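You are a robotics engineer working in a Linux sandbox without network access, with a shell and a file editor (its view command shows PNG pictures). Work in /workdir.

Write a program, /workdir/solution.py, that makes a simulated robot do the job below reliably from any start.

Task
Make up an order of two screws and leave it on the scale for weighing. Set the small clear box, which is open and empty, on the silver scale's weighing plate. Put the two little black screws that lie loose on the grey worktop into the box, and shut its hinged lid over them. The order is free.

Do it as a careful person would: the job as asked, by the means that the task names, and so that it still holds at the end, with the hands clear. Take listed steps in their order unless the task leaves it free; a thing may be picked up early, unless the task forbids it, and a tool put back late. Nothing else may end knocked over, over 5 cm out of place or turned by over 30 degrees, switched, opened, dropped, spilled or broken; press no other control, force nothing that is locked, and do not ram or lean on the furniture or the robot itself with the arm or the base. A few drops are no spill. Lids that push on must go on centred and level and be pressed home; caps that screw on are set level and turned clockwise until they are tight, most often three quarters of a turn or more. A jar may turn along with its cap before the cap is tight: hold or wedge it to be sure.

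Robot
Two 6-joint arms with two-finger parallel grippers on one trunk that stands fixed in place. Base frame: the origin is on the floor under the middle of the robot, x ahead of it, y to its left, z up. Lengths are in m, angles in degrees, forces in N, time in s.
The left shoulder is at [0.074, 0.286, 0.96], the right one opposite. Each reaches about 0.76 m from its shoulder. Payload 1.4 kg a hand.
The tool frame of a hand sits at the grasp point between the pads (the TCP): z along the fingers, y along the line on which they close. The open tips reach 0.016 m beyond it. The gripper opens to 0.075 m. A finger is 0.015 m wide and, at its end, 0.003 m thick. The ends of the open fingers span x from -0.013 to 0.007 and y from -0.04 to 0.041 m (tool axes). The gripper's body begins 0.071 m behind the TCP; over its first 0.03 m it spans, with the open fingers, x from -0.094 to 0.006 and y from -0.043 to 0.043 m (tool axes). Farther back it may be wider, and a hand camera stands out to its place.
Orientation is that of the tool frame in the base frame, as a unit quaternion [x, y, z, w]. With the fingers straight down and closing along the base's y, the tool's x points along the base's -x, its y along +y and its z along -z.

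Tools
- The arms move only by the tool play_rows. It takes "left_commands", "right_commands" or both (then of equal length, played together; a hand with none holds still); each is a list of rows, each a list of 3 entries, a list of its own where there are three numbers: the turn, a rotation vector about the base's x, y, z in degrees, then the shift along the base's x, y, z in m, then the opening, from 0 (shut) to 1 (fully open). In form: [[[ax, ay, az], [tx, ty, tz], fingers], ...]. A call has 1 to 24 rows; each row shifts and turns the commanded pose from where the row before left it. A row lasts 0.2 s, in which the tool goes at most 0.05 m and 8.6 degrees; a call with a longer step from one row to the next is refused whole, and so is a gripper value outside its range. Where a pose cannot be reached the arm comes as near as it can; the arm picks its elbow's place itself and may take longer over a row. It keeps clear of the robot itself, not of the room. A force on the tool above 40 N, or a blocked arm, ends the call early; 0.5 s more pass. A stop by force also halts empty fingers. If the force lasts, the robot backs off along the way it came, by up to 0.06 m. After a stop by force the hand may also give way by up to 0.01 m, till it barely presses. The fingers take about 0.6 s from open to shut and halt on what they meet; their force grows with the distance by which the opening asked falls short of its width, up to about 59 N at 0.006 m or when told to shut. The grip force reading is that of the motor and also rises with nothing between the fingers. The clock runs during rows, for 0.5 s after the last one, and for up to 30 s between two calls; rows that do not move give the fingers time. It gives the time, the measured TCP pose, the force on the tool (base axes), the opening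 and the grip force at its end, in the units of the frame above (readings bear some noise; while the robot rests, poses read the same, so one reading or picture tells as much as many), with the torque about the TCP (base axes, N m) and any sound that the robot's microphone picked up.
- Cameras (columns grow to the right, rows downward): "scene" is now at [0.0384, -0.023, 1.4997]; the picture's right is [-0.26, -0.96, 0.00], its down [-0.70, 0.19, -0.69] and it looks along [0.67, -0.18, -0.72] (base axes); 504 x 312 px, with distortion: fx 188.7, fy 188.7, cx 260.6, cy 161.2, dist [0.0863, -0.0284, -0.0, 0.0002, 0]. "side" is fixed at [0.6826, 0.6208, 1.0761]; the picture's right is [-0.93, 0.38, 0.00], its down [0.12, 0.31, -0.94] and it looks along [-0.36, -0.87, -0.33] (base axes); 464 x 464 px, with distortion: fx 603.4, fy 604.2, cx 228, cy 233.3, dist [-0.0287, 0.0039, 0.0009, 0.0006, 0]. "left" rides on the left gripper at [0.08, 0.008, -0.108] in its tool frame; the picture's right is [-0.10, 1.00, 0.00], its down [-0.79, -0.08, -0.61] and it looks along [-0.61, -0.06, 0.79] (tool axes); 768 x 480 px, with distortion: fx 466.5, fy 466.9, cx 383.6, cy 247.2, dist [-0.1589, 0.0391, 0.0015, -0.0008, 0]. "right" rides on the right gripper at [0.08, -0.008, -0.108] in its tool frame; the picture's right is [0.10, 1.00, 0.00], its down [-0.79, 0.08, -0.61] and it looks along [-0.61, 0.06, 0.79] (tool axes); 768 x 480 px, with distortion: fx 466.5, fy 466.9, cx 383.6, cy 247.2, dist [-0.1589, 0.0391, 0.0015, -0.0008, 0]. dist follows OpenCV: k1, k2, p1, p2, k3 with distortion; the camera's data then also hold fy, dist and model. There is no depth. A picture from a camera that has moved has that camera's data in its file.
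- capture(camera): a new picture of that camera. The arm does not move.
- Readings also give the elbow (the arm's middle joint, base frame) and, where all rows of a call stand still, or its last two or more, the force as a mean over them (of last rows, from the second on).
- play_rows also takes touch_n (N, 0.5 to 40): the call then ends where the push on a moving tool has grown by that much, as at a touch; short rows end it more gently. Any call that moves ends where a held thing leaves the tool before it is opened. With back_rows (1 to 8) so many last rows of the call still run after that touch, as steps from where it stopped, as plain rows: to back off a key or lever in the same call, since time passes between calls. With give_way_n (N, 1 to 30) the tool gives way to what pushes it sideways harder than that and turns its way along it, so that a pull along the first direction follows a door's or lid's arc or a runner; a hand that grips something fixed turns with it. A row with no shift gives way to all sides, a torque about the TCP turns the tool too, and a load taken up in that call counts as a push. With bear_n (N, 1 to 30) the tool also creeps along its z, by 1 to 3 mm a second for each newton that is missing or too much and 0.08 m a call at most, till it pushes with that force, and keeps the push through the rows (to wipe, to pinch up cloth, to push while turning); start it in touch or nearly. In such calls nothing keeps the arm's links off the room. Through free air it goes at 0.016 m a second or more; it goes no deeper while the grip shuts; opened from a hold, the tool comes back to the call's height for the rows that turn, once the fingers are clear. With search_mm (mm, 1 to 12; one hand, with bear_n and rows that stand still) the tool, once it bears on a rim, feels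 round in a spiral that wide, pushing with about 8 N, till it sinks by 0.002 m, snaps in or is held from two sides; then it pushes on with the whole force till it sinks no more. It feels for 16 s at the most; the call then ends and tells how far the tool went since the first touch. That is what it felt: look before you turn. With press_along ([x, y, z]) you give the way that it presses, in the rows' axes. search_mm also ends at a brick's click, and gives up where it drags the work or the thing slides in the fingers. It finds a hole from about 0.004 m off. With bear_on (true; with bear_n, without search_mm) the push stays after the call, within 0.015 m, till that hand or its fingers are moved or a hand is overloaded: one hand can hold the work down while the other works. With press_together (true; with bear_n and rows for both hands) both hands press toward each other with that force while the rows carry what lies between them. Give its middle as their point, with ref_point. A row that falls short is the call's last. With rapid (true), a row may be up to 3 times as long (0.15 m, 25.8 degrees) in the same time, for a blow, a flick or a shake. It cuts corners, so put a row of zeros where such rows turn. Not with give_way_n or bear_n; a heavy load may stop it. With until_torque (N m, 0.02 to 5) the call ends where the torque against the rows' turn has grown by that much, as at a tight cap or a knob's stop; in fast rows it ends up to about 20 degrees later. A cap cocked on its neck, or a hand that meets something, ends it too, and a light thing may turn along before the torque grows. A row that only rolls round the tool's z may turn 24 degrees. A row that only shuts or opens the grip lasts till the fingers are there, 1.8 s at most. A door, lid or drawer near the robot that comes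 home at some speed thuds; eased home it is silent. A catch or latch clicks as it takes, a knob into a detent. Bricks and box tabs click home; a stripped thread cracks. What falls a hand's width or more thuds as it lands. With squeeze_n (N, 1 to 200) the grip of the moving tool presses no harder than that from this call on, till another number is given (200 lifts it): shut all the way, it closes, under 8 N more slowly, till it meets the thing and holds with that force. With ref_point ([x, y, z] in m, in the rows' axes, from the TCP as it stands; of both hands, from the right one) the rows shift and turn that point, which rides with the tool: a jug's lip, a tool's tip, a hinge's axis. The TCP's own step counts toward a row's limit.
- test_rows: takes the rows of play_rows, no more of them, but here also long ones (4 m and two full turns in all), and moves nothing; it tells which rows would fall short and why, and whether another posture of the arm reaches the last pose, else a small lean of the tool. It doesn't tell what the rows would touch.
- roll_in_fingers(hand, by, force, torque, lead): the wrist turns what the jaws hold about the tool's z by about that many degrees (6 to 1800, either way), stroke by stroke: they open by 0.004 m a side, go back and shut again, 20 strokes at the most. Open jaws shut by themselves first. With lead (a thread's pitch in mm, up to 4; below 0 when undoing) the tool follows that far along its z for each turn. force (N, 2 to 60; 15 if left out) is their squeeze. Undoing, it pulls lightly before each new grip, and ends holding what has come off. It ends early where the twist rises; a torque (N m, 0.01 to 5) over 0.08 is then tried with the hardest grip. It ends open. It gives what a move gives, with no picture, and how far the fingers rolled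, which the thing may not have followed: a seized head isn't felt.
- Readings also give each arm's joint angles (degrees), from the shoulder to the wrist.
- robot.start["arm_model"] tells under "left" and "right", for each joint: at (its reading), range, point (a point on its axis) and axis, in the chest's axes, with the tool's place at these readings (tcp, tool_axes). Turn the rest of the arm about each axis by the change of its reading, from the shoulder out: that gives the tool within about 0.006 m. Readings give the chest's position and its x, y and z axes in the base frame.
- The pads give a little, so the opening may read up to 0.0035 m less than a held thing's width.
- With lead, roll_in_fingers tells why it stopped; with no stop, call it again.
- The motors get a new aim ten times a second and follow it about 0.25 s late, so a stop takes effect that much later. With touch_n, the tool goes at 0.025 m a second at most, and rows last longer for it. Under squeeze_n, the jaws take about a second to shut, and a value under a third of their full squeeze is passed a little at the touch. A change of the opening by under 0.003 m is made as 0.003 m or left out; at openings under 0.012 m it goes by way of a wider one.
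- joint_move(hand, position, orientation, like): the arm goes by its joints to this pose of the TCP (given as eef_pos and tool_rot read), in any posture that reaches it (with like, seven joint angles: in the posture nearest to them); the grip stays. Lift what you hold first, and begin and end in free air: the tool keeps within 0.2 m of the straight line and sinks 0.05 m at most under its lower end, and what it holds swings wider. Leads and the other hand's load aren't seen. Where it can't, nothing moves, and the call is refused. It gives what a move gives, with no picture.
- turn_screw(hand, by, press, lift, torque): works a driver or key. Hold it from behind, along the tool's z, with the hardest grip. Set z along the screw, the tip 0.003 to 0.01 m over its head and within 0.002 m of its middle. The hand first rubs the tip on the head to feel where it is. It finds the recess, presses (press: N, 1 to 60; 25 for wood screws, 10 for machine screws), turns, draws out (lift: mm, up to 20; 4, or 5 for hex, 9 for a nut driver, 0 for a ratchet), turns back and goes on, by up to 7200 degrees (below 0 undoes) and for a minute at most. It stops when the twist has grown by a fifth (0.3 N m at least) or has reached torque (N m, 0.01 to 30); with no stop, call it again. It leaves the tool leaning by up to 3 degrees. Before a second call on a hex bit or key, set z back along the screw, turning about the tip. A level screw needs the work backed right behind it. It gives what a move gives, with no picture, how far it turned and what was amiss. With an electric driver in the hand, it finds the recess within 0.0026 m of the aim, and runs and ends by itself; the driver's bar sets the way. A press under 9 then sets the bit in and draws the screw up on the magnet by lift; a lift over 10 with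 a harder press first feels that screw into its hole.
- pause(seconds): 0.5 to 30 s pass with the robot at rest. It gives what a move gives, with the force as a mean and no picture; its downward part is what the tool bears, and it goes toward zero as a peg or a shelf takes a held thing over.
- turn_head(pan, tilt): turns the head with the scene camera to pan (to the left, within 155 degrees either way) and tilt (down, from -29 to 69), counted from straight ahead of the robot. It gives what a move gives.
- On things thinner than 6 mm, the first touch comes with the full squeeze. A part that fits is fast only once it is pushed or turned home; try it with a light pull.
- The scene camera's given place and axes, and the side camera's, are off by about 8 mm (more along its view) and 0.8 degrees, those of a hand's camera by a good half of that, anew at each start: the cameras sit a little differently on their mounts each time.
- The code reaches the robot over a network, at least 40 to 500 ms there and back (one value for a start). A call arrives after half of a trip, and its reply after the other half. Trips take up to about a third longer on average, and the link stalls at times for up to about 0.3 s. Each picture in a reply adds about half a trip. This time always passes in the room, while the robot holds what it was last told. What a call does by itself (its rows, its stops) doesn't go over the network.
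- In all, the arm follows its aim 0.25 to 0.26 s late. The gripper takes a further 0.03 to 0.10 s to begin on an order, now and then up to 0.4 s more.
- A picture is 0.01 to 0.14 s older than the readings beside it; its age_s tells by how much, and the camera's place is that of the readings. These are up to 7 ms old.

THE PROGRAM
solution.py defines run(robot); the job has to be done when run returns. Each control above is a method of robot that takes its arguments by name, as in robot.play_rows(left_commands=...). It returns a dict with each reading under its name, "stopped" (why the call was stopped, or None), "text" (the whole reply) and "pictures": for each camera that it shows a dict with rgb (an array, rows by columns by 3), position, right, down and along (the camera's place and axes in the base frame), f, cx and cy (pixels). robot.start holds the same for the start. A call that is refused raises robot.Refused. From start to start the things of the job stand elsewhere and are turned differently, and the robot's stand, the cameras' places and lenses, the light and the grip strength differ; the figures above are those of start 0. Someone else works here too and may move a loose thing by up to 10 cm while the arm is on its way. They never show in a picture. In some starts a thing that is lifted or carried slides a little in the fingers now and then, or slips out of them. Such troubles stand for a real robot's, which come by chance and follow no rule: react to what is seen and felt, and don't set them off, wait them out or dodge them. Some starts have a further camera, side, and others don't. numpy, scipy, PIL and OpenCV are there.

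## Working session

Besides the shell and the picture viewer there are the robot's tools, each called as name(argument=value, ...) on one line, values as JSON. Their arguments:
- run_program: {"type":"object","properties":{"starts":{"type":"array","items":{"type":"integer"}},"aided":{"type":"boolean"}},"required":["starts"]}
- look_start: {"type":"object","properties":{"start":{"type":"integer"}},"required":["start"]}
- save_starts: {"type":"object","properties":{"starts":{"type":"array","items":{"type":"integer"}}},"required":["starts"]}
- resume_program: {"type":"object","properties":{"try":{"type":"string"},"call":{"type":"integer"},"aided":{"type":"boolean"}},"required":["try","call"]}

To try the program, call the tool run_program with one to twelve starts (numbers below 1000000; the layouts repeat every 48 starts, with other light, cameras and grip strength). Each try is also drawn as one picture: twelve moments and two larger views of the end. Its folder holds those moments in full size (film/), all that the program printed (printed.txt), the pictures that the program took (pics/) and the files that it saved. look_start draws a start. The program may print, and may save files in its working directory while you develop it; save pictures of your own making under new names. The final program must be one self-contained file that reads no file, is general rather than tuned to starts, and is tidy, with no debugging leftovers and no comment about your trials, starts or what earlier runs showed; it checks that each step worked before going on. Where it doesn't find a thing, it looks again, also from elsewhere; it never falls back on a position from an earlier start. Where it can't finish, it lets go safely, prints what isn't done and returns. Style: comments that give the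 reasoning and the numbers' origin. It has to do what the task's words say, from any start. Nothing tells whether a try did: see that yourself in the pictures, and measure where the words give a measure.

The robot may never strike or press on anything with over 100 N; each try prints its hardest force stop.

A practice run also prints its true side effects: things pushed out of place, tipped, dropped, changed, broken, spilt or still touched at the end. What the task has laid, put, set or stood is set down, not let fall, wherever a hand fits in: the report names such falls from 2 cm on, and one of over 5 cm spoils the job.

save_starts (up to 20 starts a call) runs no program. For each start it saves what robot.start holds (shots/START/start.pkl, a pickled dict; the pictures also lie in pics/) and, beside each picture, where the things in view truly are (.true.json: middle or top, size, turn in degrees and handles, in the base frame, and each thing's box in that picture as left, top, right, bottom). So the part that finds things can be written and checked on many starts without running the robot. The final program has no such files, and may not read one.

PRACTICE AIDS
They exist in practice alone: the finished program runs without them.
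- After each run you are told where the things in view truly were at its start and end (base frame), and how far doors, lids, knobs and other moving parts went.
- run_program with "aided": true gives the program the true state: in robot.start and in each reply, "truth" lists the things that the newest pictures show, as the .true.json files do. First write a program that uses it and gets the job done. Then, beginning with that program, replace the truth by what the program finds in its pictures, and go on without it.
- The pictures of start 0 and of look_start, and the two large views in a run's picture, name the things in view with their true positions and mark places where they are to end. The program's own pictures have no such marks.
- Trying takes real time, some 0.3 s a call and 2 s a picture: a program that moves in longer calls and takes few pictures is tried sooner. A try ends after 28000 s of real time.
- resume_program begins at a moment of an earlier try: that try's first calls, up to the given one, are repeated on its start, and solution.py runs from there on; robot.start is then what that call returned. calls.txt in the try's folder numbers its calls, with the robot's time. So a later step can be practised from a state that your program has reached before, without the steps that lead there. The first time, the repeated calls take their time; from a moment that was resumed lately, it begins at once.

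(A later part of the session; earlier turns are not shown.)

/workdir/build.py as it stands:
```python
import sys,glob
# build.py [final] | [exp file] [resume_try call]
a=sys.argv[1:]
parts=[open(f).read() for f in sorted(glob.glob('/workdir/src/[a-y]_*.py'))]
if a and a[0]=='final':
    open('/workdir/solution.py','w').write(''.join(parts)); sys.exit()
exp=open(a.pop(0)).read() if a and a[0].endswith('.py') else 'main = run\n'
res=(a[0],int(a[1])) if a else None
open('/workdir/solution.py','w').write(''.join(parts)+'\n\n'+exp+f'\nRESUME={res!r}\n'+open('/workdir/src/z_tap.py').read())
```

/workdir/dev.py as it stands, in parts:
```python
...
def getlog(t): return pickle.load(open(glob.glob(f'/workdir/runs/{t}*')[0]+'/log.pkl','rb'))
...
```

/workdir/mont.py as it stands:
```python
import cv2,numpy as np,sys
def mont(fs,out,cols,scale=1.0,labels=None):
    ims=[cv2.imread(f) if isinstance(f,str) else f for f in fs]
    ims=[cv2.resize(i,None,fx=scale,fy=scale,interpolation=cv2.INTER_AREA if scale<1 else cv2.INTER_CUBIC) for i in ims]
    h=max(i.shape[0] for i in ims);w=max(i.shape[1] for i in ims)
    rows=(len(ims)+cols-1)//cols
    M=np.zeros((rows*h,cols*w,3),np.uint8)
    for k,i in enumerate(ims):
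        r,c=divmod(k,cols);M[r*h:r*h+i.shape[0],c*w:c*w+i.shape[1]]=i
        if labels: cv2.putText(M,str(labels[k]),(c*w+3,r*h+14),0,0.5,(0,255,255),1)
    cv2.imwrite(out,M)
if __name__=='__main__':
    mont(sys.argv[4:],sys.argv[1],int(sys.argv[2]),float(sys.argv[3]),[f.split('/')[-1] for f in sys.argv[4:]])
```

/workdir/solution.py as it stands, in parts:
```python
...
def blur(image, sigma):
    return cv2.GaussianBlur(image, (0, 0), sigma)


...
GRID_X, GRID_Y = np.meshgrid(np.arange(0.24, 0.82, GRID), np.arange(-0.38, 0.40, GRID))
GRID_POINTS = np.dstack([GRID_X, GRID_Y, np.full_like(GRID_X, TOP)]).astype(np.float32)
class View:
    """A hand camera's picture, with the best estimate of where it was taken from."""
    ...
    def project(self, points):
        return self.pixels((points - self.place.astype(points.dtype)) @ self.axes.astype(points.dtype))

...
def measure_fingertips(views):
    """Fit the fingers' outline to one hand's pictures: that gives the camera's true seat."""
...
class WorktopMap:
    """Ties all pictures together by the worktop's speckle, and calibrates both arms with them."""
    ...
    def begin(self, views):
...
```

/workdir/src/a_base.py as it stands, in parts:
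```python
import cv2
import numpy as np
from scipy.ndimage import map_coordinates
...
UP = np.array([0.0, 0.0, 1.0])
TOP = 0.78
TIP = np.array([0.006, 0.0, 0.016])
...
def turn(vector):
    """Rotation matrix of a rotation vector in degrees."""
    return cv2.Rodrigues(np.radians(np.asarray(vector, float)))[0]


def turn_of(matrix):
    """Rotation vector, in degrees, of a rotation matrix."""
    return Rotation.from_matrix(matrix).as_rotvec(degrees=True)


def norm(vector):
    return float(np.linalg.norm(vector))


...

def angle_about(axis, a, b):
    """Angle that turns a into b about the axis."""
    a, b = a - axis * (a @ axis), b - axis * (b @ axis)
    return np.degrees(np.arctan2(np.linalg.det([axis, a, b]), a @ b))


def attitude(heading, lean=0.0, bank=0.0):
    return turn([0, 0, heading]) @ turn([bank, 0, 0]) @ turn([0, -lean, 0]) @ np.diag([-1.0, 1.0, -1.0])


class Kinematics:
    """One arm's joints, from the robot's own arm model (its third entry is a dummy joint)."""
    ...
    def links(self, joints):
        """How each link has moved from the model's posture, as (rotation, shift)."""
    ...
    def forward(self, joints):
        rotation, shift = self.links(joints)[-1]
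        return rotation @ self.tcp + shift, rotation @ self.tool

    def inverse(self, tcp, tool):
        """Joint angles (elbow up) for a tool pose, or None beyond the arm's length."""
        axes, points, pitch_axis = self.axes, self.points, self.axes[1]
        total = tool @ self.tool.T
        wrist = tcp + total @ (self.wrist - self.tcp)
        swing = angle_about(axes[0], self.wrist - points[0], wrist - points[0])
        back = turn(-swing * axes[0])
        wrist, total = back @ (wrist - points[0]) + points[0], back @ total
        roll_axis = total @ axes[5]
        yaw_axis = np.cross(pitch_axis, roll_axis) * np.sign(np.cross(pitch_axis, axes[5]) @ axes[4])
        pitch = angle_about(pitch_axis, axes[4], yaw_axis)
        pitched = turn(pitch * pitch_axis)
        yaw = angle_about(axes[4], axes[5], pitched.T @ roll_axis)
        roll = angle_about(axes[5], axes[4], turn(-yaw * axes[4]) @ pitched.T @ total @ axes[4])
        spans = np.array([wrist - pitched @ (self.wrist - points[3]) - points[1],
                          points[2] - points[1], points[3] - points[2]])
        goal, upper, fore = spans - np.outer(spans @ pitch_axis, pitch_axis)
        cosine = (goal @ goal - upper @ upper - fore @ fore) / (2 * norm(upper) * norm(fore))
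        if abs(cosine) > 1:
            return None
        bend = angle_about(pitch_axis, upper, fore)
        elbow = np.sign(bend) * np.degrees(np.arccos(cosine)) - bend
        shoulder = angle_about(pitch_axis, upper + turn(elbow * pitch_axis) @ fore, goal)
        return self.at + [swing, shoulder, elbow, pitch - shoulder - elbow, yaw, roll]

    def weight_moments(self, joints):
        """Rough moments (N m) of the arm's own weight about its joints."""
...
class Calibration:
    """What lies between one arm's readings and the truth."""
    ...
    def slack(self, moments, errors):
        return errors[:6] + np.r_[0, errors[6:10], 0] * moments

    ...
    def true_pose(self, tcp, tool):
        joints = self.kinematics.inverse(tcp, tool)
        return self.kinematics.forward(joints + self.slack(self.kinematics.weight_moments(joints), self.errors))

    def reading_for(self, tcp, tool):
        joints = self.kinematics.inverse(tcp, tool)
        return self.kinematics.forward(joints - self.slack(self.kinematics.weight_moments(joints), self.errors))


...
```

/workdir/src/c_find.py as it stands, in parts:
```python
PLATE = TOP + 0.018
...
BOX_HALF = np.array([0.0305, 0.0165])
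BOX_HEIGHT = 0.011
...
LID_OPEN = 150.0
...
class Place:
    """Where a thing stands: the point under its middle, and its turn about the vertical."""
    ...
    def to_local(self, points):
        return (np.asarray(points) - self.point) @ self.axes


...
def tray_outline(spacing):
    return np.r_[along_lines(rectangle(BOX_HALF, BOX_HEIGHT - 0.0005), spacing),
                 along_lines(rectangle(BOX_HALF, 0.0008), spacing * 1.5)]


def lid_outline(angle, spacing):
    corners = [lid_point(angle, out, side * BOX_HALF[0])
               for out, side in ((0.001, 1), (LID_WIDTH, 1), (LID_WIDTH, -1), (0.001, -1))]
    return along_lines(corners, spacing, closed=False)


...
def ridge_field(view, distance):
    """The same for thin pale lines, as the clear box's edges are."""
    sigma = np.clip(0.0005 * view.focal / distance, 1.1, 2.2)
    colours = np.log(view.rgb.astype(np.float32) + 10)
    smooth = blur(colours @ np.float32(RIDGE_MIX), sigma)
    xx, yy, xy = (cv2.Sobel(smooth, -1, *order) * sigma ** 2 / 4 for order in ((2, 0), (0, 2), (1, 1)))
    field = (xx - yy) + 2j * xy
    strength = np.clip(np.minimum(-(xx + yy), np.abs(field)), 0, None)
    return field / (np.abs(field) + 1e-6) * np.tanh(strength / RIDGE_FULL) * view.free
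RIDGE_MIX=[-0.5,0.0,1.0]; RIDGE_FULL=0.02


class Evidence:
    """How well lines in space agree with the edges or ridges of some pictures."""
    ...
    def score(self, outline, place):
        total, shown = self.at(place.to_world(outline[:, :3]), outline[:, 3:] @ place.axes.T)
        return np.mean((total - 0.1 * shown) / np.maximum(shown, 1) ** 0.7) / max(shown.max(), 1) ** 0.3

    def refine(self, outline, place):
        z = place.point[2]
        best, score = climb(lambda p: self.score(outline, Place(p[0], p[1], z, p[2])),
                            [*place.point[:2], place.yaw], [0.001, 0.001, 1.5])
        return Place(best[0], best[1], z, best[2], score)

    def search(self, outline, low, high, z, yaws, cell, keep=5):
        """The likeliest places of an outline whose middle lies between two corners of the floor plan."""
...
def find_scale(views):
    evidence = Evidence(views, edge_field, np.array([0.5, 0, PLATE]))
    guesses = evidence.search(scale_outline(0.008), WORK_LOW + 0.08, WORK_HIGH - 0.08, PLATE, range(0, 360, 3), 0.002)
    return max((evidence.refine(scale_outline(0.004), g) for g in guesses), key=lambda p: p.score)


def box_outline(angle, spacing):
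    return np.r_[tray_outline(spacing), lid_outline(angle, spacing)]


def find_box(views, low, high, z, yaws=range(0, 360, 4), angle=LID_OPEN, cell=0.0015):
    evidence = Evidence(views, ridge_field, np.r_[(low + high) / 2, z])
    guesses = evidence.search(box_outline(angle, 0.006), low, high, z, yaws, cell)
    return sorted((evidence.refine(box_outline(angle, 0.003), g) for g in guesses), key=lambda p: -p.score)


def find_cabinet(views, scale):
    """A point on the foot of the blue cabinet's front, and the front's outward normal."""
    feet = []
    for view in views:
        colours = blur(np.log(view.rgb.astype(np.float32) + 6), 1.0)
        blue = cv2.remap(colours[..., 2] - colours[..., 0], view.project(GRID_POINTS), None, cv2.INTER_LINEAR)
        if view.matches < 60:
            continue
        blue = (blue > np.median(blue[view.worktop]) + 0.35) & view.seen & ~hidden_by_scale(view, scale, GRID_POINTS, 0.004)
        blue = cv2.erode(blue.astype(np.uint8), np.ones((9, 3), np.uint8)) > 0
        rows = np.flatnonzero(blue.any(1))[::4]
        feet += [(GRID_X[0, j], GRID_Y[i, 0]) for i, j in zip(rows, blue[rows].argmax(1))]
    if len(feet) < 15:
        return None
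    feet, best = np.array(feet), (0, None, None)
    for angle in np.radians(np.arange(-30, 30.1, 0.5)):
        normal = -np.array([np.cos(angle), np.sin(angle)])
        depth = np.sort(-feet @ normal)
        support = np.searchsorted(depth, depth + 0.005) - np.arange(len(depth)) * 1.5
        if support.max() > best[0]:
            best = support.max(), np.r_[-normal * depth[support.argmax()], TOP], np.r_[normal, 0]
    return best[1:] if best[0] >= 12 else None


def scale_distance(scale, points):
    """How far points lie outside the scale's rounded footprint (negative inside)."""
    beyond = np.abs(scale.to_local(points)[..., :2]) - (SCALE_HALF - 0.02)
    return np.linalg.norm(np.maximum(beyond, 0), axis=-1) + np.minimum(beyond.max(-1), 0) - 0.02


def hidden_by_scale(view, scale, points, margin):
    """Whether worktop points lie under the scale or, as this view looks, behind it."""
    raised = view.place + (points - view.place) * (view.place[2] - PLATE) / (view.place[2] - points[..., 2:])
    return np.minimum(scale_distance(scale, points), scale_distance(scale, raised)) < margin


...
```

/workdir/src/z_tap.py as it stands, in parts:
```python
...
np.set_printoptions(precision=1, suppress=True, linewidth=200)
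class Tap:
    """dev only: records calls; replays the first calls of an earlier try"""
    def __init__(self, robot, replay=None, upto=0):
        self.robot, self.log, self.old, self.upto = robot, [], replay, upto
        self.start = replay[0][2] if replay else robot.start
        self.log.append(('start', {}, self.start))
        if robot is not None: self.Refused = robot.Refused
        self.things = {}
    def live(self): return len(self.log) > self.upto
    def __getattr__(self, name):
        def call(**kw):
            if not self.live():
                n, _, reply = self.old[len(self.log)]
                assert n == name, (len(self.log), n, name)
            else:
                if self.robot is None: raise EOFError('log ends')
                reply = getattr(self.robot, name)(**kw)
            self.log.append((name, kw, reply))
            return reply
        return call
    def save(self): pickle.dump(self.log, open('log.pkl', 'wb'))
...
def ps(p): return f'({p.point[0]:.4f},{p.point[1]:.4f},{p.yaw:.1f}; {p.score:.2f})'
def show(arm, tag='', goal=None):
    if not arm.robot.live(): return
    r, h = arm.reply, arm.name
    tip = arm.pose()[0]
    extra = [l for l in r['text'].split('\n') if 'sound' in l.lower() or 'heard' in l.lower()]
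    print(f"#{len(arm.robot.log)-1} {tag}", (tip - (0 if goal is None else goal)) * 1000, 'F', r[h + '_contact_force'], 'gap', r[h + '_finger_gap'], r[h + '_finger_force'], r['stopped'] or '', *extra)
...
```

View /workdir/v/a.png

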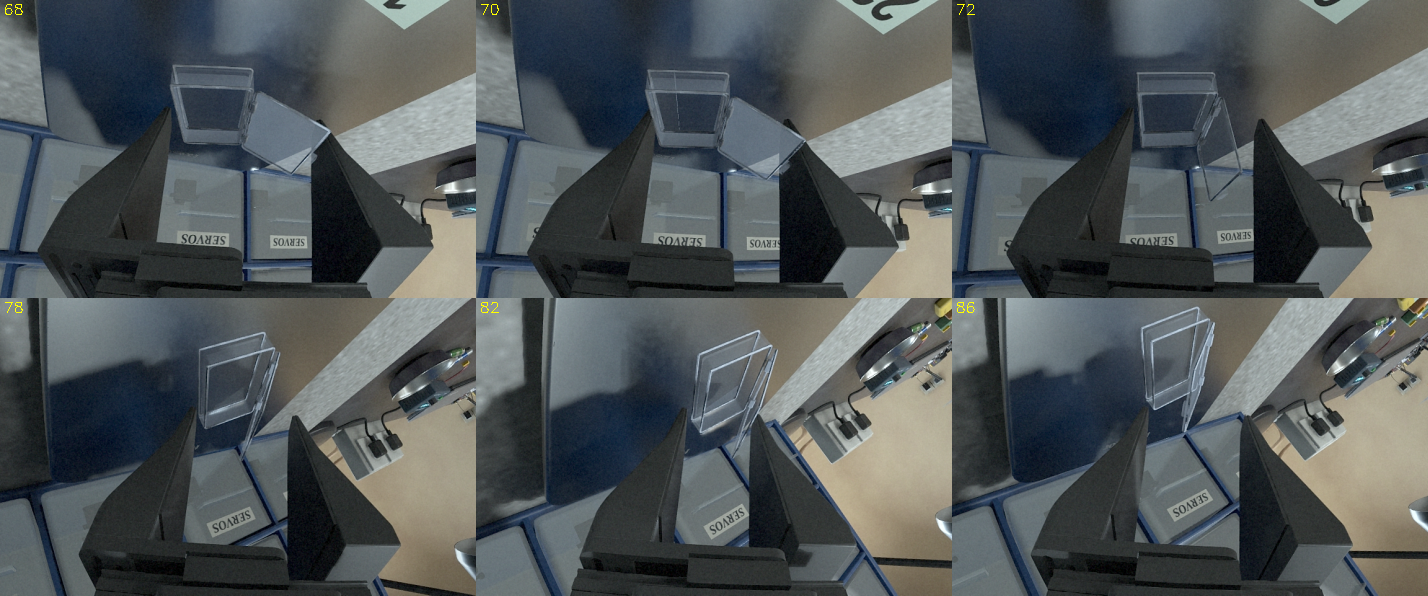

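```bash
cd /workdir && cat > t4.py <<'E'
exec(open('/workdir/dev.py').read())
L=getlog('013'); s=L[0][2]; h='right'
K=Kinematics(s['arm_model'][h],np.array(s['chest position']))
print('at',K.at,'\nrange',K.range.T,'\npoints',K.points*1000,'\naxes',K.axes,'wrist',K.wrist*1000,K.tcp*1000)
rd=lambda r:(np.array(r[h+'_eef_pos']),Rotation.from_quat(r[h+'_tool_rot']).as_matrix())
t,R=rd(s); X=[];Y=[]
for n,kw,r in L[1:]:
    if n=='play_rows' and h+'_commands' in kw:
        for a,d,g in kw[h+'_commands']: t=t+d; R=turn(a)@R
        tc,Rm=rd(r); q=K.inverse(tc,Rm); lag=K.inverse(t,R)-q; mv=K.links(q)
        F=np.array(r[h+'_contact_force']);T=np.array(r[h+'_ft_torque'])
        tau=[(m[0]@ax)@(np.cross(tc-m[0]@p-m[1],F)+T) for m,p,ax in zip(mv,K.points,K.axes)]
        X.append(lag);Y.append(tau)
X=np.array(X);Y=np.array(Y)
for j in range(6):
    c=np.polyfit(Y[:,j],X[:,j],1); print(j,'deg/Nm',c,'K Nm/rad',57.3/c[0],'res',np.std(X[:,j]-np.polyval(c,Y[:,j])),'tau sd',Y[:,j].std(), 'lag sd',X[:,j].std())
print(L[-1][2]['text'])
E
python3 t4.py; grep -h servo shots/42/pics/*.true.json | head -3 | cut -c1-300; python3 - <<'E'
import json,glob
for f in glob.glob('/workdir/shots/42/pics/*.true.json'):
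    d=json.load(open(f))
    for t in (d if isinstance(d,list) else d['things']):
        if 'servo' in t['name']: print(f,t)
E
```

```text
at [38.63  5.95 88.14 85.84 90.15 38.45] 
range [[-148.  -88.    2.  -88.    2. -118.]
 [ 173.  118.  175.   88.  178.  118.]] 
points [[  60.  -300.   919.1]
 [  75.6 -287.5  960. ]
 [  97.  -270.4 1222.6]
 [ 291.3 -115.2 1264.9]
 [ 322.2  -90.5 1191. ]
 [ 291.4 -115.2 1155.6]] 
axes [[ 0.    0.    1.  ]
 [-0.62  0.78  0.  ]
 [-0.62  0.78  0.  ]
 [-0.62  0.78  0.  ]
 [-0.78 -0.62 -0.  ]
 [ 0.   -0.   -1.  ]] wrist [ 291.31 -115.15 1190.95] [ 247.8 -115.5 1024.5]
0 deg/Nm [-0.11 -0.11] K Nm/rad -504.42876714034804 res 0.12467236653741832 tau sd 0.26733632406975366 lag sd 0.12831757393708348
1 deg/Nm [-0.3   0.18] K Nm/rad -190.4340369294968 res 0.37036038566845686 tau sd 0.587318642731145 lag sd 0.41036143211797727
2 deg/Nm [-0.06 -0.24] K Nm/rad -892.1948589977317 res 0.24247774363580735 tau sd 1.0448262220456996 lag sd 0.251591349672728
3 deg/Nm [-0.12  0.18] K Nm/rad -478.4772766175575 res 0.23342949577097577 tau sd 0.7107111485048339 lag sd 0.24846174047070269
4 deg/Nm [ 0.03 -0.03] K Nm/rad 1688.7923668734886 res 0.104194132469248 tau sd 0.09228923108571133 lag sd 0.10424117465559844
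5 deg/Nm [-0.27 -0.19] K Nm/rad -209.1068168410367 res 0.08296805434008256 tau sd 0.045304567946434345 lag sd 0.08389169969196925
time_s: 112.9
left_eef_pos: [0.2864, 0.3004, 0.9759]
left_tool_rot: [0.0, 1.0, 0.004, 0.0]
left_contact_force: [1.8, -0.2, -0.3]
left_mean force: [0.53, -0.12, 0.21]
left_ft_torque: [0.05, 0.0, 0.03]
left_finger_gap: 0.075
left_finger_force: 0.1
left_joint angles: [0.2, -0.3, 0.0, 105.9, 74.5, 90.4, 0.2]
left_elbow: [0.0779, 0.3001, 1.2237]
right_eef_pos: [0.5075, -0.1233, 0.8461]
right_tool_rot: [-0.123, 0.969, 0.022, 0.214]
right_contact_force: [0.9, -0.8, 0.9]
right_mean force: [-0.24, -0.69, 1.38]
right_ft_torque: [0.04, 0.03, 0.01]
right_finger_gap: 0.075
right_finger_force: 0.1
right_joint angles: [22.3, 38.2, 0.0, 85.2, 32.1, 93.9, 6.9]
right_elbow: [0.2298, -0.23, 1.1671]
chest position: [-0.0, -0.0, 0.96]
chest axes: [[1.0, 0.0, 0.0], [0.0, 1.0, 0.0], [0.0, 0.0, 1.0]]
head pan, tilt: [4.4, 47.7]
{"time_s": 0.0, "things": [{"name": "clear screw box", "centre": [0.595, -0.181, 0.785], "size": [0.062, 0.034, 0.011], "yaw": 32.0, "tilt": 0, "foot_top_z": [0.78, 0.791]}, {"name": "kitchen scale pan", "top": [0.526, 0.01, 0.798], "size": [0.146, 0.14], "yaw": -90.0}, {"name": "motor screw", "cent
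{"time_s": 0.0, "things": [{"name": "clear screw box", "centre": [0.595, -0.181, 0.785], "size": [0.062, 0.034, 0.011], "yaw": 32.0, "tilt": 0, "foot_top_z": [0.78, 0.791], "box": [359, 299, 417, 353]}, {"name": "kitchen scale pan", "top": [0.526, 0.01, 0.798], "size": [0.146, 0.14], "yaw": -90.0}, 
{"time_s": 0.0, "things": [{"name": "clear screw box", "centre": [0.595, -0.181, 0.785], "size": [0.062, 0.034, 0.011], "yaw": 32.0, "tilt": 0, "foot_top_z": [0.78, 0.791], "box": [342, 192, 360, 209]}, {"name": "kitchen scale pan", "top": [0.526, 0.01, 0.798], "size": [0.146, 0.14], "yaw": -90.0}, 
/workdir/shots/42/pics/000_side.true.json {'name': 'small servo', 'centre': [0.697, -0.041, 0.806], 'size': [0.036, 0.012, 0.028], 'yaw': -80.0, 'tilt': 0, 'foot_top_z': [0.792, 0.82]}
/workdir/shots/42/pics/000_scene.true.json {'name': 'small servo', 'centre': [0.697, -0.041, 0.806], 'size': [0.036, 0.012, 0.028], 'yaw': -80.0, 'tilt': 0, 'foot_top_z': [0.792, 0.82]}
/workdir/shots/42/pics/000_right.true.json {'name': 'small servo', 'centre': [0.697, -0.041, 0.806], 'size': [0.036, 0.012, 0.028], 'yaw': -80.0, 'tilt': 0, 'foot_top_z': [0.792, 0.82], 'box': [489, 395, 501, 421]}
/workdir/shots/42/pics/000_left.true.json {'name': 'small servo', 'centre': [0.697, -0.041, 0.806], 'size': [0.036, 0.012, 0.028], 'yaw': -80.0, 'tilt': 0, 'foot_top_z': [0.792, 0.82], 'box': [323, 420, 354, 447]}
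```

```bash
cd /workdir && cp -r src old/src_v1 && python3 - <<'E'
import re
p='/workdir/src/a_base.py'; s=open(p).read()
s=s.replace("import cv2\nimport numpy as np","from functools import lru_cache\nfrom itertools import product\nfrom typing import NamedTuple\n\nimport cv2\nimport numpy as np")
s=s.replace('''        """Joint angles (elbow up) for a tool pose, or None beyond the arm's length."""''','''        """Joint angles (elbow up) for a tool pose; beyond the arm's length, those of the stretched arm."""''')
s=s.replace('''        if abs(cosine) > 1:
            return None
''','').replace("np.arccos(cosine)","np.arccos(np.clip(cosine, -1, 1))")
s=s.replace('''    return np.degrees(np.arctan2(np.linalg.det([axis, a, b]), a @ b))''','''    return np.degrees(np.arctan2(axis @ cross(a, b), a @ b))''')
s=s.replace('''def angle_about(''','''def cross(a, b):
    return np.array([a[1] * b[2] - a[2] * b[1], a[2] * b[0] - a[0] * b[2], a[0] * b[1] - a[1] * b[0]])


def angle_about(''').replace("np.cross(","cross(")
s=s.replace('''    def reading_for(self, tcp, tool):
        joints = self.kinematics.inverse(tcp, tool)
        return self.kinematics.forward(joints - self.slack(self.kinematics.weight_moments(joints), self.errors))
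''','''    def joints_for(self, tcp, tool):
        """What the joints read when the tool truly has this pose."""
        joints = self.kinematics.inverse(tcp, tool)
        return joints - self.slack(self.kinematics.weight_moments(joints), self.errors)
''')
open(p,'w').write(s)
E
cat > src/d_arm.py <<'E'


FULL_GAP = 0.075
HANDLES = 0.014
# Tool axes: x, y beyond the pad's face, z.
FINGER_HULL = np.array([(6, 2.5, 16), (-5, 2.5, 16), (6, 4.7, 4), (-16, 4, 5), (6, 6.7, -8), (-24, 6, -7),
                        (6, 11, -20), (-42, 9, -15), (6, 19, -34), (-65, 14, -32), (8, 27, -48), (8, 27, -66),
                        (-100, 20, -55)]) * 1e-3
# Tool axes: x, y, z, radius.
BODY_HULL = np.array([(x, y, z, 0) for x in (-100, 6) for y in (-45, 45) for z in (-70, -110)]
                     + [(88, 0, -117, 25)]) * 1e-3


class Stuck(Exception):
    """The job can't go on."""


class Pose(NamedTuple):
    """Where the fingertips are, how the hand stands (see attitude) and how far it is open."""
    tip: np.ndarray
    heading: float
    lean: float
    bank: float = 0.0
    gap: float = FULL_GAP

    @property
    def tool(self):
        return attitude(self.heading, self.lean, self.bank)

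    def shifted(self, by):
        return self._replace(tip=self.tip + by)

    def raised(self, by):
        return self.shifted(by * UP)

    def backed(self, by):
        return self.shifted(-by * self.tool[:, 2])

    def steps_to(self, goal, pace, turn_pace=7.0):
        """Evenly spaced poses from this one (left out) to the goal, all with the goal's gap."""
        turned = norm(turn_of(goal.tool @ self.tool.T))
        count = int(max(norm(goal.tip - self.tip) / pace, turned / turn_pace)) + 1
        return [Pose(*(a + (b - a) * (k + 1) / count for a, b in zip(self[:4], goal)), goal.gap) for k in range(count)]


def block_distance(points, middle, half):
    return (np.abs(points - middle) - half).max(-1)


class Room:
    """What the arms must keep clear of: the worktop, the scale, the cabinet and the box."""

    def __init__(self):
        self.scale = self.cabinet = self.box = None

    def height_over(self, points):
        spare = points[:, 2] - TOP
        if self.scale:
            spare = np.minimum(spare, np.maximum(scale_distance(self.scale, points), points[:, 2] - PLATE))
        if self.box:
            local = self.box.to_local(points)
            spare = np.minimum(spare, block_distance(local, 0, [*BOX_HALF, BOX_HEIGHT]))
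            spare = np.minimum(spare, block_distance(local, [0, 0.033, 0], [BOX_HALF[0], 0.016, 0.031]))
        return spare

    def before_cabinet(self, points):
        if self.cabinet is None:
            return np.ones(len(points))
        return -self.cabinet.to_local(points)[:, 0] - HANDLES


class Arm:
    """Moves one hand's fingertips to true places, and takes its pictures."""

    FRICTION = np.array([0.22, 0.85, 0.45, 0.3, 0.25, 0.25])

    def __init__(self, robot, name, room):
        self.robot, self.name, self.room, self.reply = robot, name, room, robot.start
        self.side = 1 if name == "left" else -1
        self.kinematics = Kinematics(robot.start["arm_model"][name], np.array(robot.start["chest position"]))
        self.calibration = Calibration(self.kinematics, robot.start["pictures"][name], *self.reading())
        self.shoulder = self.kinematics.points[0]
        self.aim = self.reading()
        self.lags = np.array([-self.FRICTION, self.FRICTION])
        self.offset = np.zeros(3)
        self.load = np.zeros((0, 3))
        self.pose = self.measured()
        self.parking = Pose(np.array([0.28, 0.30 * self.side, 0.96]), 0, 0)

    def reading(self):
        return (np.array(self.reply[self.name + "_eef_pos"]),
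                Rotation.from_quat(self.reply[self.name + "_tool_rot"]).as_matrix())

    def gap(self):
        return self.reply[self.name + "_finger_gap"]

    def measured(self):
        """The hand's true pose, as far as readings and calibration tell it."""
        tcp, tool = self.calibration.true_pose(*self.reading())
        heading, bank, pitch = Rotation.from_matrix(tool * [-1, 1, -1]).as_euler("ZXY", degrees=True)
        return Pose(tcp + tool @ TIP + self.offset, heading, -pitch, bank, self.gap())

    def bearing(self, point):
        """The heading that points from the shoulder to this point."""
        return np.degrees(np.arctan2(*(point - self.shoulder)[1::-1]))

    def joints_for(self, pose):
        return self.calibration.joints_for(pose.tip - self.offset - pose.tool @ TIP, pose.tool)

    def spare(self, pose):
        """How much room a pose leaves: over the things below, before the cabinet, and in the joints' ranges."""
        tool, joints = pose.tool, self.joints_for(pose)
        finger = FINGER_HULL + [0, pose.gap / 2, 0]
        local = np.r_[finger, finger * [1, -1, 1], BODY_HULL[:, :3]] - TIP
        radii = np.r_[np.zeros(2 * len(finger)), BODY_HULL[:, 3]] + 0.04 * np.linalg.norm(local, axis=1)
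        wrist = pose.tip + tool @ (self.kinematics.tool.T @ (self.kinematics.wrist - self.kinematics.tcp) - TIP)
        motor = wrist - 0.07 * self.kinematics.links(joints)[4][0] @ self.kinematics.axes[4]
        points = np.r_[np.r_[local, self.load] @ tool.T + pose.tip, [wrist, motor]]
        radii = np.r_[radii, np.zeros(len(self.load)), 0.05, 0.052]
        limits = np.r_[joints - self.kinematics.range[:, 0], self.kinematics.range[:, 1] - joints]
        return np.array([(self.room.height_over(points) - radii).min(), (self.room.before_cabinet(points) - radii).min(),
                         0.001 * min(limits.min(), (joints[2] - 25) / 2)])

    def follow(self, goals, pace=0.03, push=0.0, **options):
        """Take the hand through these poses in straight lines; False if the call was stopped."""
        kinematics = self.kinematics
        joints = kinematics.inverse(*self.reading())
        lag = kinematics.inverse(*self.aim) - joints
        rows, last = [], self.measured()
        for goal in goals:
            for pose in last.steps_to(goal, pace):
                wanted = self.joints_for(pose)
                lag, joints = np.clip(lag + 6 * (wanted - joints), *self.lags), wanted
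                rows += self.rows_to(*kinematics.forward(joints + lag), pose.gap)
            last = goal
        self.pose = last
        if not self.play(rows, **options):
            return False
        trailing = joints + lag - kinematics.inverse(*self.reading())
        if not push:
            self.lags += 0.5 * (lag == self.lags) * np.clip(trailing - self.lags, -0.6, 0.6)
            self.lags = np.sort(self.lags, axis=0)
        return True

    def rows_to(self, tcp, tool, gap):
        shift, rotation = tcp - self.aim[0], turn_of(tool @ self.aim[1].T)
        count = int(max(norm(shift) / 0.049, norm(rotation) / 8.5)) + 1
        self.aim = tcp, tool
        return [[(rotation / count).tolist(), (shift / count).tolist(), float(np.clip(gap / FULL_GAP, 0, 1))]] * count

    def play(self, rows, **options):
        for first in range(0, len(rows), 24):
            self.reply = self.robot.play_rows(**{self.name + "_commands": rows[first:first + 24]}, **options)
            if self.reply["stopped"]:
                self.aim = self.reading()
                self.pose = self.measured()._replace(gap=self.pose.gap)
                return False
        return True

    def settle(self, goal, within=0.0015, pace=0.01):
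        """Go to a pose near by, and correct till the fingertips rest within that distance of it."""
        for _ in range(5):
            if not self.follow([goal], pace):
                return False
            if norm(self.measured().tip - goal.tip) < within:
                break
        return True

    def route(self, goal, margin=0.015):
        """A straight way to the goal, bent up or back wherever it would come too near to something."""
        start = self.measured()
        needed = np.minimum(np.minimum(self.spare(start), self.spare(goal)) - 0.001, [margin, margin, 0.005])
        way = []
        for pose in start.steps_to(goal, 0.02):
            for _ in range(30):
                short = self.spare(pose) < needed
                if short[0]:
                    pose = pose.raised(0.004)
                elif short[1]:
                    pose = pose.shifted(-0.004 * self.room.cabinet.axes[:, 0])
                elif short[2] and self.joints_for(pose)[2] < 45:
                    pose = pose.shifted(-0.004 * turn([0, 0, self.bearing(pose.tip)])[:, 0])
                else:
                    break
            way.append(pose)
        return way

    def travel(self, goal, pace=0.03):
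        return self.follow(self.route(goal), pace)

    def grip(self, gap, **options):
        self.pose = self.pose._replace(gap=gap)
        return self.play(self.rows_to(*self.aim, gap), **options)

    def picture(self):
        return self.robot.capture(camera=self.name)["pictures"][self.name]
E
cat > t5.py <<'E'
exec(open('/workdir/dev.py').read())
import json
class Fake:
    def __init__(s,st): s.start=st
def truth(n):
    T={}
    for f in sorted(glob.glob(f'/workdir/shots/{n}/pics/*.true.json')):
        for t in json.load(open(f))['things']: T[(t['name'],tuple(t.get('centre',t.get('top'))))]=t
    return list(T.values())
if __name__=='__main__':
    st=pickle.load(open('/workdir/shots/8/start.pkl','rb')); a=Arm(Fake(st),'right',Room())
    print(a.pose, a.kinematics.axes[4], a.bearing(a.pose.tip))
    t=time.time()
    for lean in (0,10,20,30,40,45):
        print(lean,[ (r,(a.spare(Pose(np.array([0.06+r,-0.3,0.788]),0,lean,0,0.02))*1000).round()[[0,2]].tolist()) for r in (0.3,0.45,0.5,0.55,0.6,0.63,0.66)])
    print((time.time()-t)/42)
    for n in (7,9,18,45,41,15):
        print(n,[(t['name'],t.get('centre'),t.get('yaw'),t.get('size')) for t in truth(n) if 'screw' not in t['name'] and 'scale' not in t['name']][:4])
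E
python3 t5.py
```

```text
Pose(tip=array([ 0.24, -0.12,  1.01]), heading=np.float64(0.22907232841886274), lean=np.float64(0.11692660304064213), bank=np.float64(-0.11278895781346963), gap=0.075) [-0.78 -0.62 -0.  ] 45.37722033232529
0 [(0.3, [7.0, 43.0]), (0.45, [7.0, 14.0]), (0.5, [7.0, -6.0]), (0.55, [7.0, -6.0]), (0.6, [7.0, -6.0]), (0.63, [7.0, -6.0]), (0.66, [7.0, -6.0])]
10 [(0.3, [8.0, 49.0]), (0.45, [8.0, 25.0]), (0.5, [8.0, 12.0]), (0.55, [8.0, -6.0]), (0.6, [8.0, -6.0]), (0.63, [8.0, -6.0]), (0.66, [8.0, -6.0])]
20 [(0.3, [8.0, 40.0]), (0.45, [8.0, 34.0]), (0.5, [8.0, 24.0]), (0.55, [8.0, 10.0]), (0.6, [8.0, -6.0]), (0.63, [8.0, -6.0]), (0.66, [8.0, -6.0])]
30 [(0.3, [8.0, 29.0]), (0.45, [8.0, 41.0]), (0.5, [8.0, 33.0]), (0.55, [8.0, 23.0]), (0.6, [8.0, 8.0]), (0.63, [8.0, -6.0]), (0.66, [8.0, -6.0])]
40 [(0.3, [8.0, 18.0]), (0.45, [8.0, 48.0]), (0.5, [8.0, 40.0]), (0.55, [8.0, 32.0]), (0.6, [8.0, 22.0]), (0.63, [8.0, 14.0]), (0.66, [8.0, -6.0])]
45 [(0.3, [8.0, 13.0]), (0.45, [8.0, 49.0]), (0.5, [8.0, 44.0]), (0.55, [8.0, 36.0]), (0.6, [8.0, 27.0]), (0.63, [8.0, 20.0]), (0.66, [8.0, 10.0])]
0.0003821622757684617
7 []
9 []
18 []
45 []
41 [('top drawer', [0.561, 0.06, 0.668], None, None), ('top second parts cabinet drawer', [0.765, 0.108, 1.015], None, None)]
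15 [('top drawer', [0.611, 0.06, 0.668], None, None)]
```

```bash
cd /workdir && python3 - <<'E'
p='/workdir/src/c_find.py'; s=open(p).read()
s=s.replace("smooth = blur(colours @ np.float32(RIDGE_MIX), sigma)","smooth = blur(colours[..., 2] - 0.5 * colours[..., 0], sigma)")
s=s.replace("strength / RIDGE_FULL","strength / 0.02").replace("RIDGE_MIX=[-0.5,0.0,1.0]; RIDGE_FULL=0.02\n","")
a=s.index("def find_cabinet"); b=s.index("def scale_distance")
s=s[:a]+'''def refind_box(views, box, reach, angles=(LID_OPEN,)):
    """The box within that reach of its last place, and which of these lid angles fits best."""
    evidence = Evidence(views, ridge_field, box.point)
    outline = box_outline(angles[0], 0.005) if len(angles) == 1 else tray_outline(0.004)
    low, high = box.point[:2] - reach, box.point[:2] + reach
    best = None
    for guess in evidence.search(outline, low, high, box.point[2], box.yaw + np.arange(-24, 25, 3), 0.001, 3):
        guess = evidence.refine(outline, guess)
        angle = max(angles, key=lambda a: evidence.score(lid_outline(a, 0.003), guess))
        guess = evidence.refine(box_outline(angle, 0.003), guess)
        if best is None or guess.score > best[0].score:
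            best = guess, angle
    return best


def find_cabinet(views, scale):
    """The foot of the blue cabinet's front, its x axis pointing into the cabinet; None if it isn't seen."""
    feet = []
    for view in views:
        if view.matches < 60:
            continue
        pixels = view.project(GRID_POINTS)
        colours = blur(np.log(view.rgb.astype(np.float32) + 6), 1.0)
        blue = cv2.remap(colours[..., 2] - colours[..., 0], pixels, None, cv2.INTER_LINEAR)
        blue = (blue > np.median(blue[view.worktop]) + 0.35) & (cv2.remap(view.free, pixels, None, cv2.INTER_NEAREST) > 0)
        blue &= ~hidden_by_scale(view, scale, GRID_POINTS, 0.004)
        blue = cv2.morphologyEx(blue.astype(np.uint8), cv2.MORPH_OPEN, np.ones((5, 5), np.uint8)) > 0
        rows = np.flatnonzero(blue.any(1))[::4]
        feet += [(GRID_X[0, j], GRID_Y[i, 0]) for i, j in zip(rows, blue[rows].argmax(1))]
    if len(feet) < 15:
        return None
    fronts = []
    for yaw in np.arange(-60, 60.1, 0.5):
        inward = turn([0, 0, yaw])[:2, 0]
        depth = np.sort(np.array(feet) @ inward)
        support = np.searchsorted(depth, depth + 0.005) - np.arange(len(depth)) * 1.5
        fronts.append(Place(*inward * depth[support.argmax()], TOP, yaw, support.max()))
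    best = max(fronts, key=lambda front: front.score)
    return best if best.score >= 12 else None


'''+s[b:]
open(p,'w').write(s)
E
cat > exp/s1.py <<'E'
SURVEY = [((0.33, 0.20, 0.96), 0, -5, 0.075), ((0.42, 0.22, 0.92), 0, 15, 0.03), ((0.40, 0.12, 0.93), -15, 0, 0.01)]
class Job:
    def __init__(s, robot):
        s.robot, s.room = robot, Room(); s.arms = [Arm(robot, h, s.room) for h in ('right', 'left')]
        s.map = WorktopMap([a.calibration for a in s.arms])
    def survey(s):
        views = []
        s.arms[1].travel(s.arms[1].parking, 0.045)
        for a in s.arms:
            shots = []
            for tip, head, lean, gap in SURVEY:
                g = Pose(np.array(tip) * [1, a.side, 1], head * a.side, lean, 0, gap)
                a.follow([g], 0.045); show(a, 'sv', g.tip)
                shots.append((a.picture(), a.calibration, a.gap()))
            print('tips', measure_fingertips([View(*x) for x in shots]))
            views += [View(*x) for x in shots]
            a.follow([a.parking], 0.045)
        s.map.begin(views); print([v.matches for v in views])
        s.room.scale = find_scale(views); s.room.cabinet = find_cabinet(views, s.room.scale)
        s.box = find_box(views[:3], np.array([0.38, -0.28]), np.array([0.68, 0.05]), TOP)[0]
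        print('scale', ps(s.room.scale), 'box', ps(s.box), 'cab', s.room.cabinet and ps(s.room.cabinet))
def main(robot):
    j = Job(robot); j.survey()
E
sed -i 's/tip = arm.pose()\[0\]/tip = arm.measured().tip/' src/z_tap.py
sed -i "s/if not arm.robot.live(): return/if not arm.robot.live() or (tag == 'sv' and QUIET): return/; s/^class Tap:/QUIET = True\nclass Tap:/" src/z_tap.py
python3 build.py exp/s1.py && python3 -c "import ast;ast.parse(open('/workdir/solution.py').read())"
```

```text
(no output)
```

run_program(starts=[45,18,7,12], aided=true)

```text
start 45: the program ran to its end; ended at 17 s after 15 calls; force stops 0; side effects: none; picture: runs/014_start45/film.png
truly, at the start (base frame, m): clear screw box middle [0.534, -0.24, 0.785], turned 32.0 degrees; kitchen scale pan top [0.636, -0.057, 0.798], turned -135.0 degrees; motor screw middle [0.369, -0.122, 0.783], turned 6.0 degrees; screw box top [0.534, -0.24, 0.784], turned 32.0 degrees; motor screw middle [0.707, 0.19, 0.783], turned 55.0 degrees; screw box lid middle [0.517, -0.212, 0.8], turned to 150.0 degrees (shut 0.0, open 150.0); kitchen scale tare button middle [0.524, -0.022, 0.799], slid to -0.0 (shut 0.0, open 0.002); kitchen scale middle [0.624, -0.044, 0.789], turned -135.0 degrees
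truly, at the end (base frame, m): clear screw box middle [0.534, -0.24, 0.785], turned 32.0 degrees; kitchen scale pan top [0.636, -0.057, 0.798], turned -135.0 degrees; motor screw middle [0.369, -0.122, 0.783], turned 6.0 degrees; screw box top [0.534, -0.24, 0.784], turned 32.0 degrees; motor screw middle [0.707, 0.19, 0.783], turned 55.0 degrees; screw box lid middle [0.517, -0.212, 0.8], turned to 150.0 degrees (shut 0.0, open 150.0); top right parts cabinet drawer middle [0.657, -0.283, 1.015], slid to 0.0 (shut 0.0, open 0.125); middle right parts cabinet drawer middle [0.657, -0.283, 0.917], slid to 0.0 (shut 0.0, open 0.125); motor screw middle [0.638, -0.264, 0.795], turned -115.0 degrees; bottom right parts cabinet drawer middle [0.657, -0.283, 0.82], slid to 0.0 (shut 0.0, open 0.125); kitchen scale tare button middle [0.524, -0.022, 0.799], slid to -0.0 (shut 0.0, open 0.002)
truly, parts that move: screw box lid turns from 0 (shut) to 150 (open) degrees: 150 at the start, 150 to 150 on the way, 150 at the end; kitchen scale tare button slides from 0 (shut) to 2 (open) mm: -0 at the start, -0 to -0 on the way, -0 at the end; top right parts cabinet drawer slides from 0 (shut) to 125 (open) mm: 0 at the start, 0 to 0 on the way, 0 at the end; middle right parts cabinet drawer slides from 0 (shut) to 125 (open) mm: 0 at the start, 0 to 0 on the way, 0 at the end; bottom right parts cabinet drawer slides from 0 (shut) to 125 (open) mm: 0 at the start, 0 to 0 on the way, 0 at the end; top third parts cabinet drawer slides from 0 (shut) to 125 (open) mm: 0 at the start, 0 to 0 on the way, 0 at the end; middle third parts cabinet drawer slides from 0 (shut) to 125 (open) mm: 0 at the start, 0 to 0 on the way, 0 at the end; bottom third parts cabinet drawer slides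 from 0 (shut) to 125 (open) mm: 0 at the start, 0 to 0 on the way, 0 at the end
tips 0.9445879557525902
tips 0.9796265028902938
[833, 744, 906, 877, 431, 1049]
scale (0.6303,-0.0600,-47.0; 0.48) box (0.5362,-0.2533,30.0; 0.64) cab (0.4116,-0.4337,-46.5; 95.00)

start 18: the program ran to its end; ended at 21 s after 15 calls; force stops 0; side effects: none; picture: runs/014_start18/film.png
truly, at the start (base frame, m): clear screw box middle [0.536, -0.184, 0.785], turned 41.0 degrees; kitchen scale pan top [0.617, 0.082, 0.798], turned -135.0 degrees; motor screw middle [0.451, 0.088, 0.783], turned 51.0 degrees; screw box top [0.536, -0.184, 0.784], turned 41.0 degrees; motor screw middle [0.644, 0.242, 0.783], turned 110.0 degrees; screw box lid middle [0.515, -0.159, 0.8], turned to 150.0 degrees (shut 0.0, open 150.0); kitchen scale tare button middle [0.504, 0.117, 0.799], slid to -0.0 (shut 0.0, open 0.002); kitchen scale middle [0.604, 0.095, 0.789], turned -135.0 degrees
truly, at the end (base frame, m): clear screw box middle [0.536, -0.184, 0.785], turned 41.0 degrees; kitchen scale pan top [0.617, 0.082, 0.798], turned -135.0 degrees; motor screw middle [0.451, 0.088, 0.783], turned 51.0 degrees; screw box top [0.536, -0.184, 0.784], turned 41.0 degrees; motor screw middle [0.644, 0.242, 0.783], turned 110.0 degrees; screw box lid middle [0.515, -0.159, 0.8], turned to 150.0 degrees (shut 0.0, open 150.0); kitchen scale tare button middle [0.504, 0.117, 0.799], slid to -0.0 (shut 0.0, open 0.002); top right parts cabinet drawer middle [0.657, -0.213, 1.015], slid to 0.0 (shut 0.0, open 0.125); middle right parts cabinet drawer middle [0.657, -0.213, 0.917], slid to 0.0 (shut 0.0, open 0.125); motor screw middle [0.638, -0.194, 0.795], turned -115.0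 degrees; bottom right parts cabinet drawer middle [0.657, -0.213, 0.82], slid to 0.0 (shut 0.0, open 0.125); kitchen scale middle [0.604, 0.095, 0.789], turned -135.0 degrees
truly, parts that move: screw box lid turns from 0 (shut) to 150 (open) degrees: 150 at the start, 150 to 150 on the way, 150 at the end; kitchen scale tare button slides from 0 (shut) to 2 (open) mm: -0 at the start, -0 to -0 on the way, -0 at the end; top right parts cabinet drawer slides from 0 (shut) to 125 (open) mm: 0 at the start, 0 to 0 on the way, 0 at the end; middle right parts cabinet drawer slides from 0 (shut) to 125 (open) mm: 0 at the start, 0 to 0 on the way, 0 at the end; bottom right parts cabinet drawer slides from 0 (shut) to 125 (open) mm: 0 at the start, 0 to 0 on the way, 0 at the end; top third parts cabinet drawer slides from 0 (shut) to 125 (open) mm: 0 at the start, 0 to 0 on the way, 0 at the end; middle third parts cabinet drawer slides from 0 (shut) to 125 (open) mm: 0 at the start, 0 to 0 on the way, 0 at the end; bottom third parts cabinet drawer slides from 0 (shut) to 125 (open) mm: 0 at the start, 0 to 0 on the way, 0 at the end
tips 0.948164425789992
tips 0.9825302088538904
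[516, 469, 614, 582, 438, 749]
scale (0.5925,0.0868,-46.5; 0.63) box (0.5198,-0.1909,39.6; 0.55) cab (0.3637,-0.3833,-46.5; 66.00)

start 7: the program ran to its end; ended at 15 s after 15 calls; force stops 0; side effects: none; picture: runs/014_start7/film.png
truly, at the start (base frame, m): clear screw box middle [0.53, -0.173, 0.785], turned 89.0 degrees; kitchen scale pan top [0.578, 0.035, 0.798], turned -90.0 degrees; motor screw middle [0.449, -0.212, 0.783], turned 104.0 degrees; screw box top [0.53, -0.173, 0.784], turned 89.0 degrees; motor screw middle [0.658, 0.202, 0.783], turned -104.0 degrees; screw box lid middle [0.498, -0.172, 0.8], turned to 150.0 degrees (shut 0.0, open 150.0); kitchen scale tare button middle [0.474, -0.02, 0.799], slid to -0.0 (shut 0.0, open 0.002); kitchen scale middle [0.56, 0.035, 0.789], turned -90.0 degrees
truly, at the end (base frame, m): clear screw box middle [0.53, -0.173, 0.785], turned 89.0 degrees; kitchen scale pan top [0.578, 0.035, 0.798], turned -90.0 degrees; motor screw middle [0.449, -0.212, 0.783], turned 104.0 degrees; screw box top [0.53, -0.173, 0.784], turned 89.0 degrees; motor screw middle [0.658, 0.202, 0.783], turned -104.0 degrees; screw box lid middle [0.498, -0.172, 0.8], turned to 150.0 degrees (shut 0.0, open 150.0); bench brush middle [0.35, 0.59, 0.764], turned -80.0 degrees; kitchen scale tare button middle [0.474, -0.02, 0.799], slid to -0.0 (shut 0.0, open 0.002); test button middle [0.513, 0.543, 0.771], slid to -0.0 (shut 0.0, open 0.003); cell tester middle [0.5, 0.57, 0.765], turned -99.0 degrees; kitchen scale middle [0.56, 0.035, 0.789], turned -90.0 degrees; steel parts dish middle [0.645, 0.45, 0.767], turned -90.0 degrees
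truly, parts that move: screw box lid turns from 0 (shut) to 150 (open) degrees: 150 at the start, 150 to 150 on the way, 150 at the end; kitchen scale tare button slides from 0 (shut) to 2 (open) mm: -0 at the start, -0 to -0 on the way, -0 at the end; test button slides from 0 (shut) to 3 (open) mm: -0 at the start, -0 to -0 on the way, -0 at the end; top drawer slides from 0 (shut) to 365 (open) mm: 0 at the start, 0 to 0 on the way, 0 at the end; middle right parts cabinet drawer slides from 0 (shut) to 125 (open) mm: 0 at the start, 0 to 0 on the way, 0 at the end; top right parts cabinet drawer slides from 0 (shut) to 125 (open) mm: 0 at the start, 0 to 0 on the way, 0 at the end; bottom right parts cabinet drawer slides from 0 (shut) to 125 (open) mm: 0 at the start, 0 to 0 on the way, 0 at the end; middle third parts cabinet drawer slides from 0 (shut) to 125 (open) mm: 0 at the start, 0 to 0 on the way, 0 at the end
tips 0.9478992702636919
tips 0.9067936661041047
[753, 536, 905, 786, 489, 1015]
scale (0.5705,0.0333,-0.2; 0.63) box (0.5383,-0.1761,89.0; 0.59) cab (0.7532,-0.0066,-0.5; 132.00)

start 12: the program ran to its end; ended at 19 s after 15 calls; force stops 0; side effects: none; picture: runs/014_start12/film.png
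truly, at the start (base frame, m): clear screw box middle [0.584, -0.212, 0.785], turned -179.0 degrees; kitchen scale pan top [0.509, -0.04, 0.798], turned -90.0 degrees; motor screw middle [0.327, -0.245, 0.783], turned 97.0 degrees; screw box top [0.584, -0.212, 0.784], turned -179.0 degrees; motor screw middle [0.33, 0.051, 0.783], turned -28.0 degrees; screw box lid middle [0.585, -0.244, 0.8], turned to 150.0 degrees (shut 0.0, open 150.0); kitchen scale tare button middle [0.405, -0.095, 0.799], slid to -0.0 (shut 0.0, open 0.002); kitchen scale middle [0.491, -0.04, 0.789], turned -90.0 degrees; top drawer middle [0.511, -0.04, 0.668], slid to 0.0 (shut 0.0, open 0.365); top right parts cabinet drawer middle [0.715, -0.186, 1.015], slid to 0.0 (shut 0.0, open 0.125); middle right parts cabinet drawer middle [0.715, -0.186, 0.917], slid to 0.0 (shut 0.0, open 0.125); top second parts cabinet drawer middle [0.715, 0.008, 1.015], slid to 0.0 (shut 0.0, open 0.125); top third parts cabinet drawer middle [0.715, -0.089, 1.015], slid to 0.0 (shut 0.0, open 0.125); middle second parts cabinet drawer middle [0.715, 0.008, 0.917], slid to 0.0 (shut 0.0, open 0.125)
truly, at the end (base frame, m): clear screw box middle [0.584, -0.212, 0.785], turned -179.0 degrees; kitchen scale pan top [0.509, -0.04, 0.798], turned -90.0 degrees; motor screw middle [0.327, -0.245, 0.783], turned 97.0 degrees; screw box top [0.584, -0.212, 0.784], turned -179.0 degrees; motor screw middle [0.33, 0.051, 0.783], turned -28.0 degrees; screw box lid middle [0.585, -0.244, 0.8], turned to 150.0 degrees (shut 0.0, open 150.0); sprung minus contact middle [0.368, 0.499, 0.776], slid to -0.0 (shut 0.0, open 0.005); kitchen scale tare button middle [0.405, -0.095, 0.799], slid to -0.0 (shut 0.0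, open 0.002); bench brush middle [0.25, 0.54, 0.764], turned -80.0 degrees; cell tester middle [0.4, 0.52, 0.765], turned -99.0 degrees; steel parts dish middle [0.545, 0.4, 0.767], turned -90.0 degrees; aa battery middle [0.494, 0.5, 0.757], turned -70.0 degrees; kitchen scale middle [0.491, -0.04, 0.789], turned -90.0 degrees; battery pack middle [0.395, 0.62, 0.764], turned 13.0 degrees; aa battery middle [0.523, 0.538, 0.757], turned 8.0 degrees; aa battery middle [0.5, 0.566, 0.757], turned -18.0 degrees
truly, parts that move: screw box lid turns from 0 (shut) to 150 (open) degrees: 150 at the start, 150 to 150 on the way, 150 at the end; kitchen scale tare button slides from 0 (shut) to 2 (open) mm: -0 at the start, -0 to -0 on the way, -0 at the end; top drawer slides from 0 (shut) to 365 (open) mm: 0 at the start, 0 to 0 on the way, 0 at the end; top right parts cabinet drawer slides from 0 (shut) to 125 (open) mm: 0 at the start, 0 to 0 on the way, 0 at the end; middle right parts cabinet drawer slides from 0 (shut) to 125 (open) mm: 0 at the start, 0 to 0 on the way, 0 at the end; top second parts cabinet drawer slides from 0 (shut) to 125 (open) mm: 0 at the start, 0 to 0 on the way, 0 at the end; top third parts cabinet drawer slides from 0 (shut) to 125 (open) mm: 0 at the start, 0 to 0 on the way, 0 at the end; middle second parts cabinet drawer slides from 0 (shut) to 125 (open) mm: 0 at the start, 0 to 0 on the way, 0 at the end
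tips 0.8969016552334232
tips 0.7514800125290932
[938, 437, 1003, 630, 444, 790]
scale (0.5003,-0.0243,1.2; 0.70) box (0.5983,-0.1928,-177.4; 0.66) cab (0.6504,0.0170,1.5; 246.00)
```

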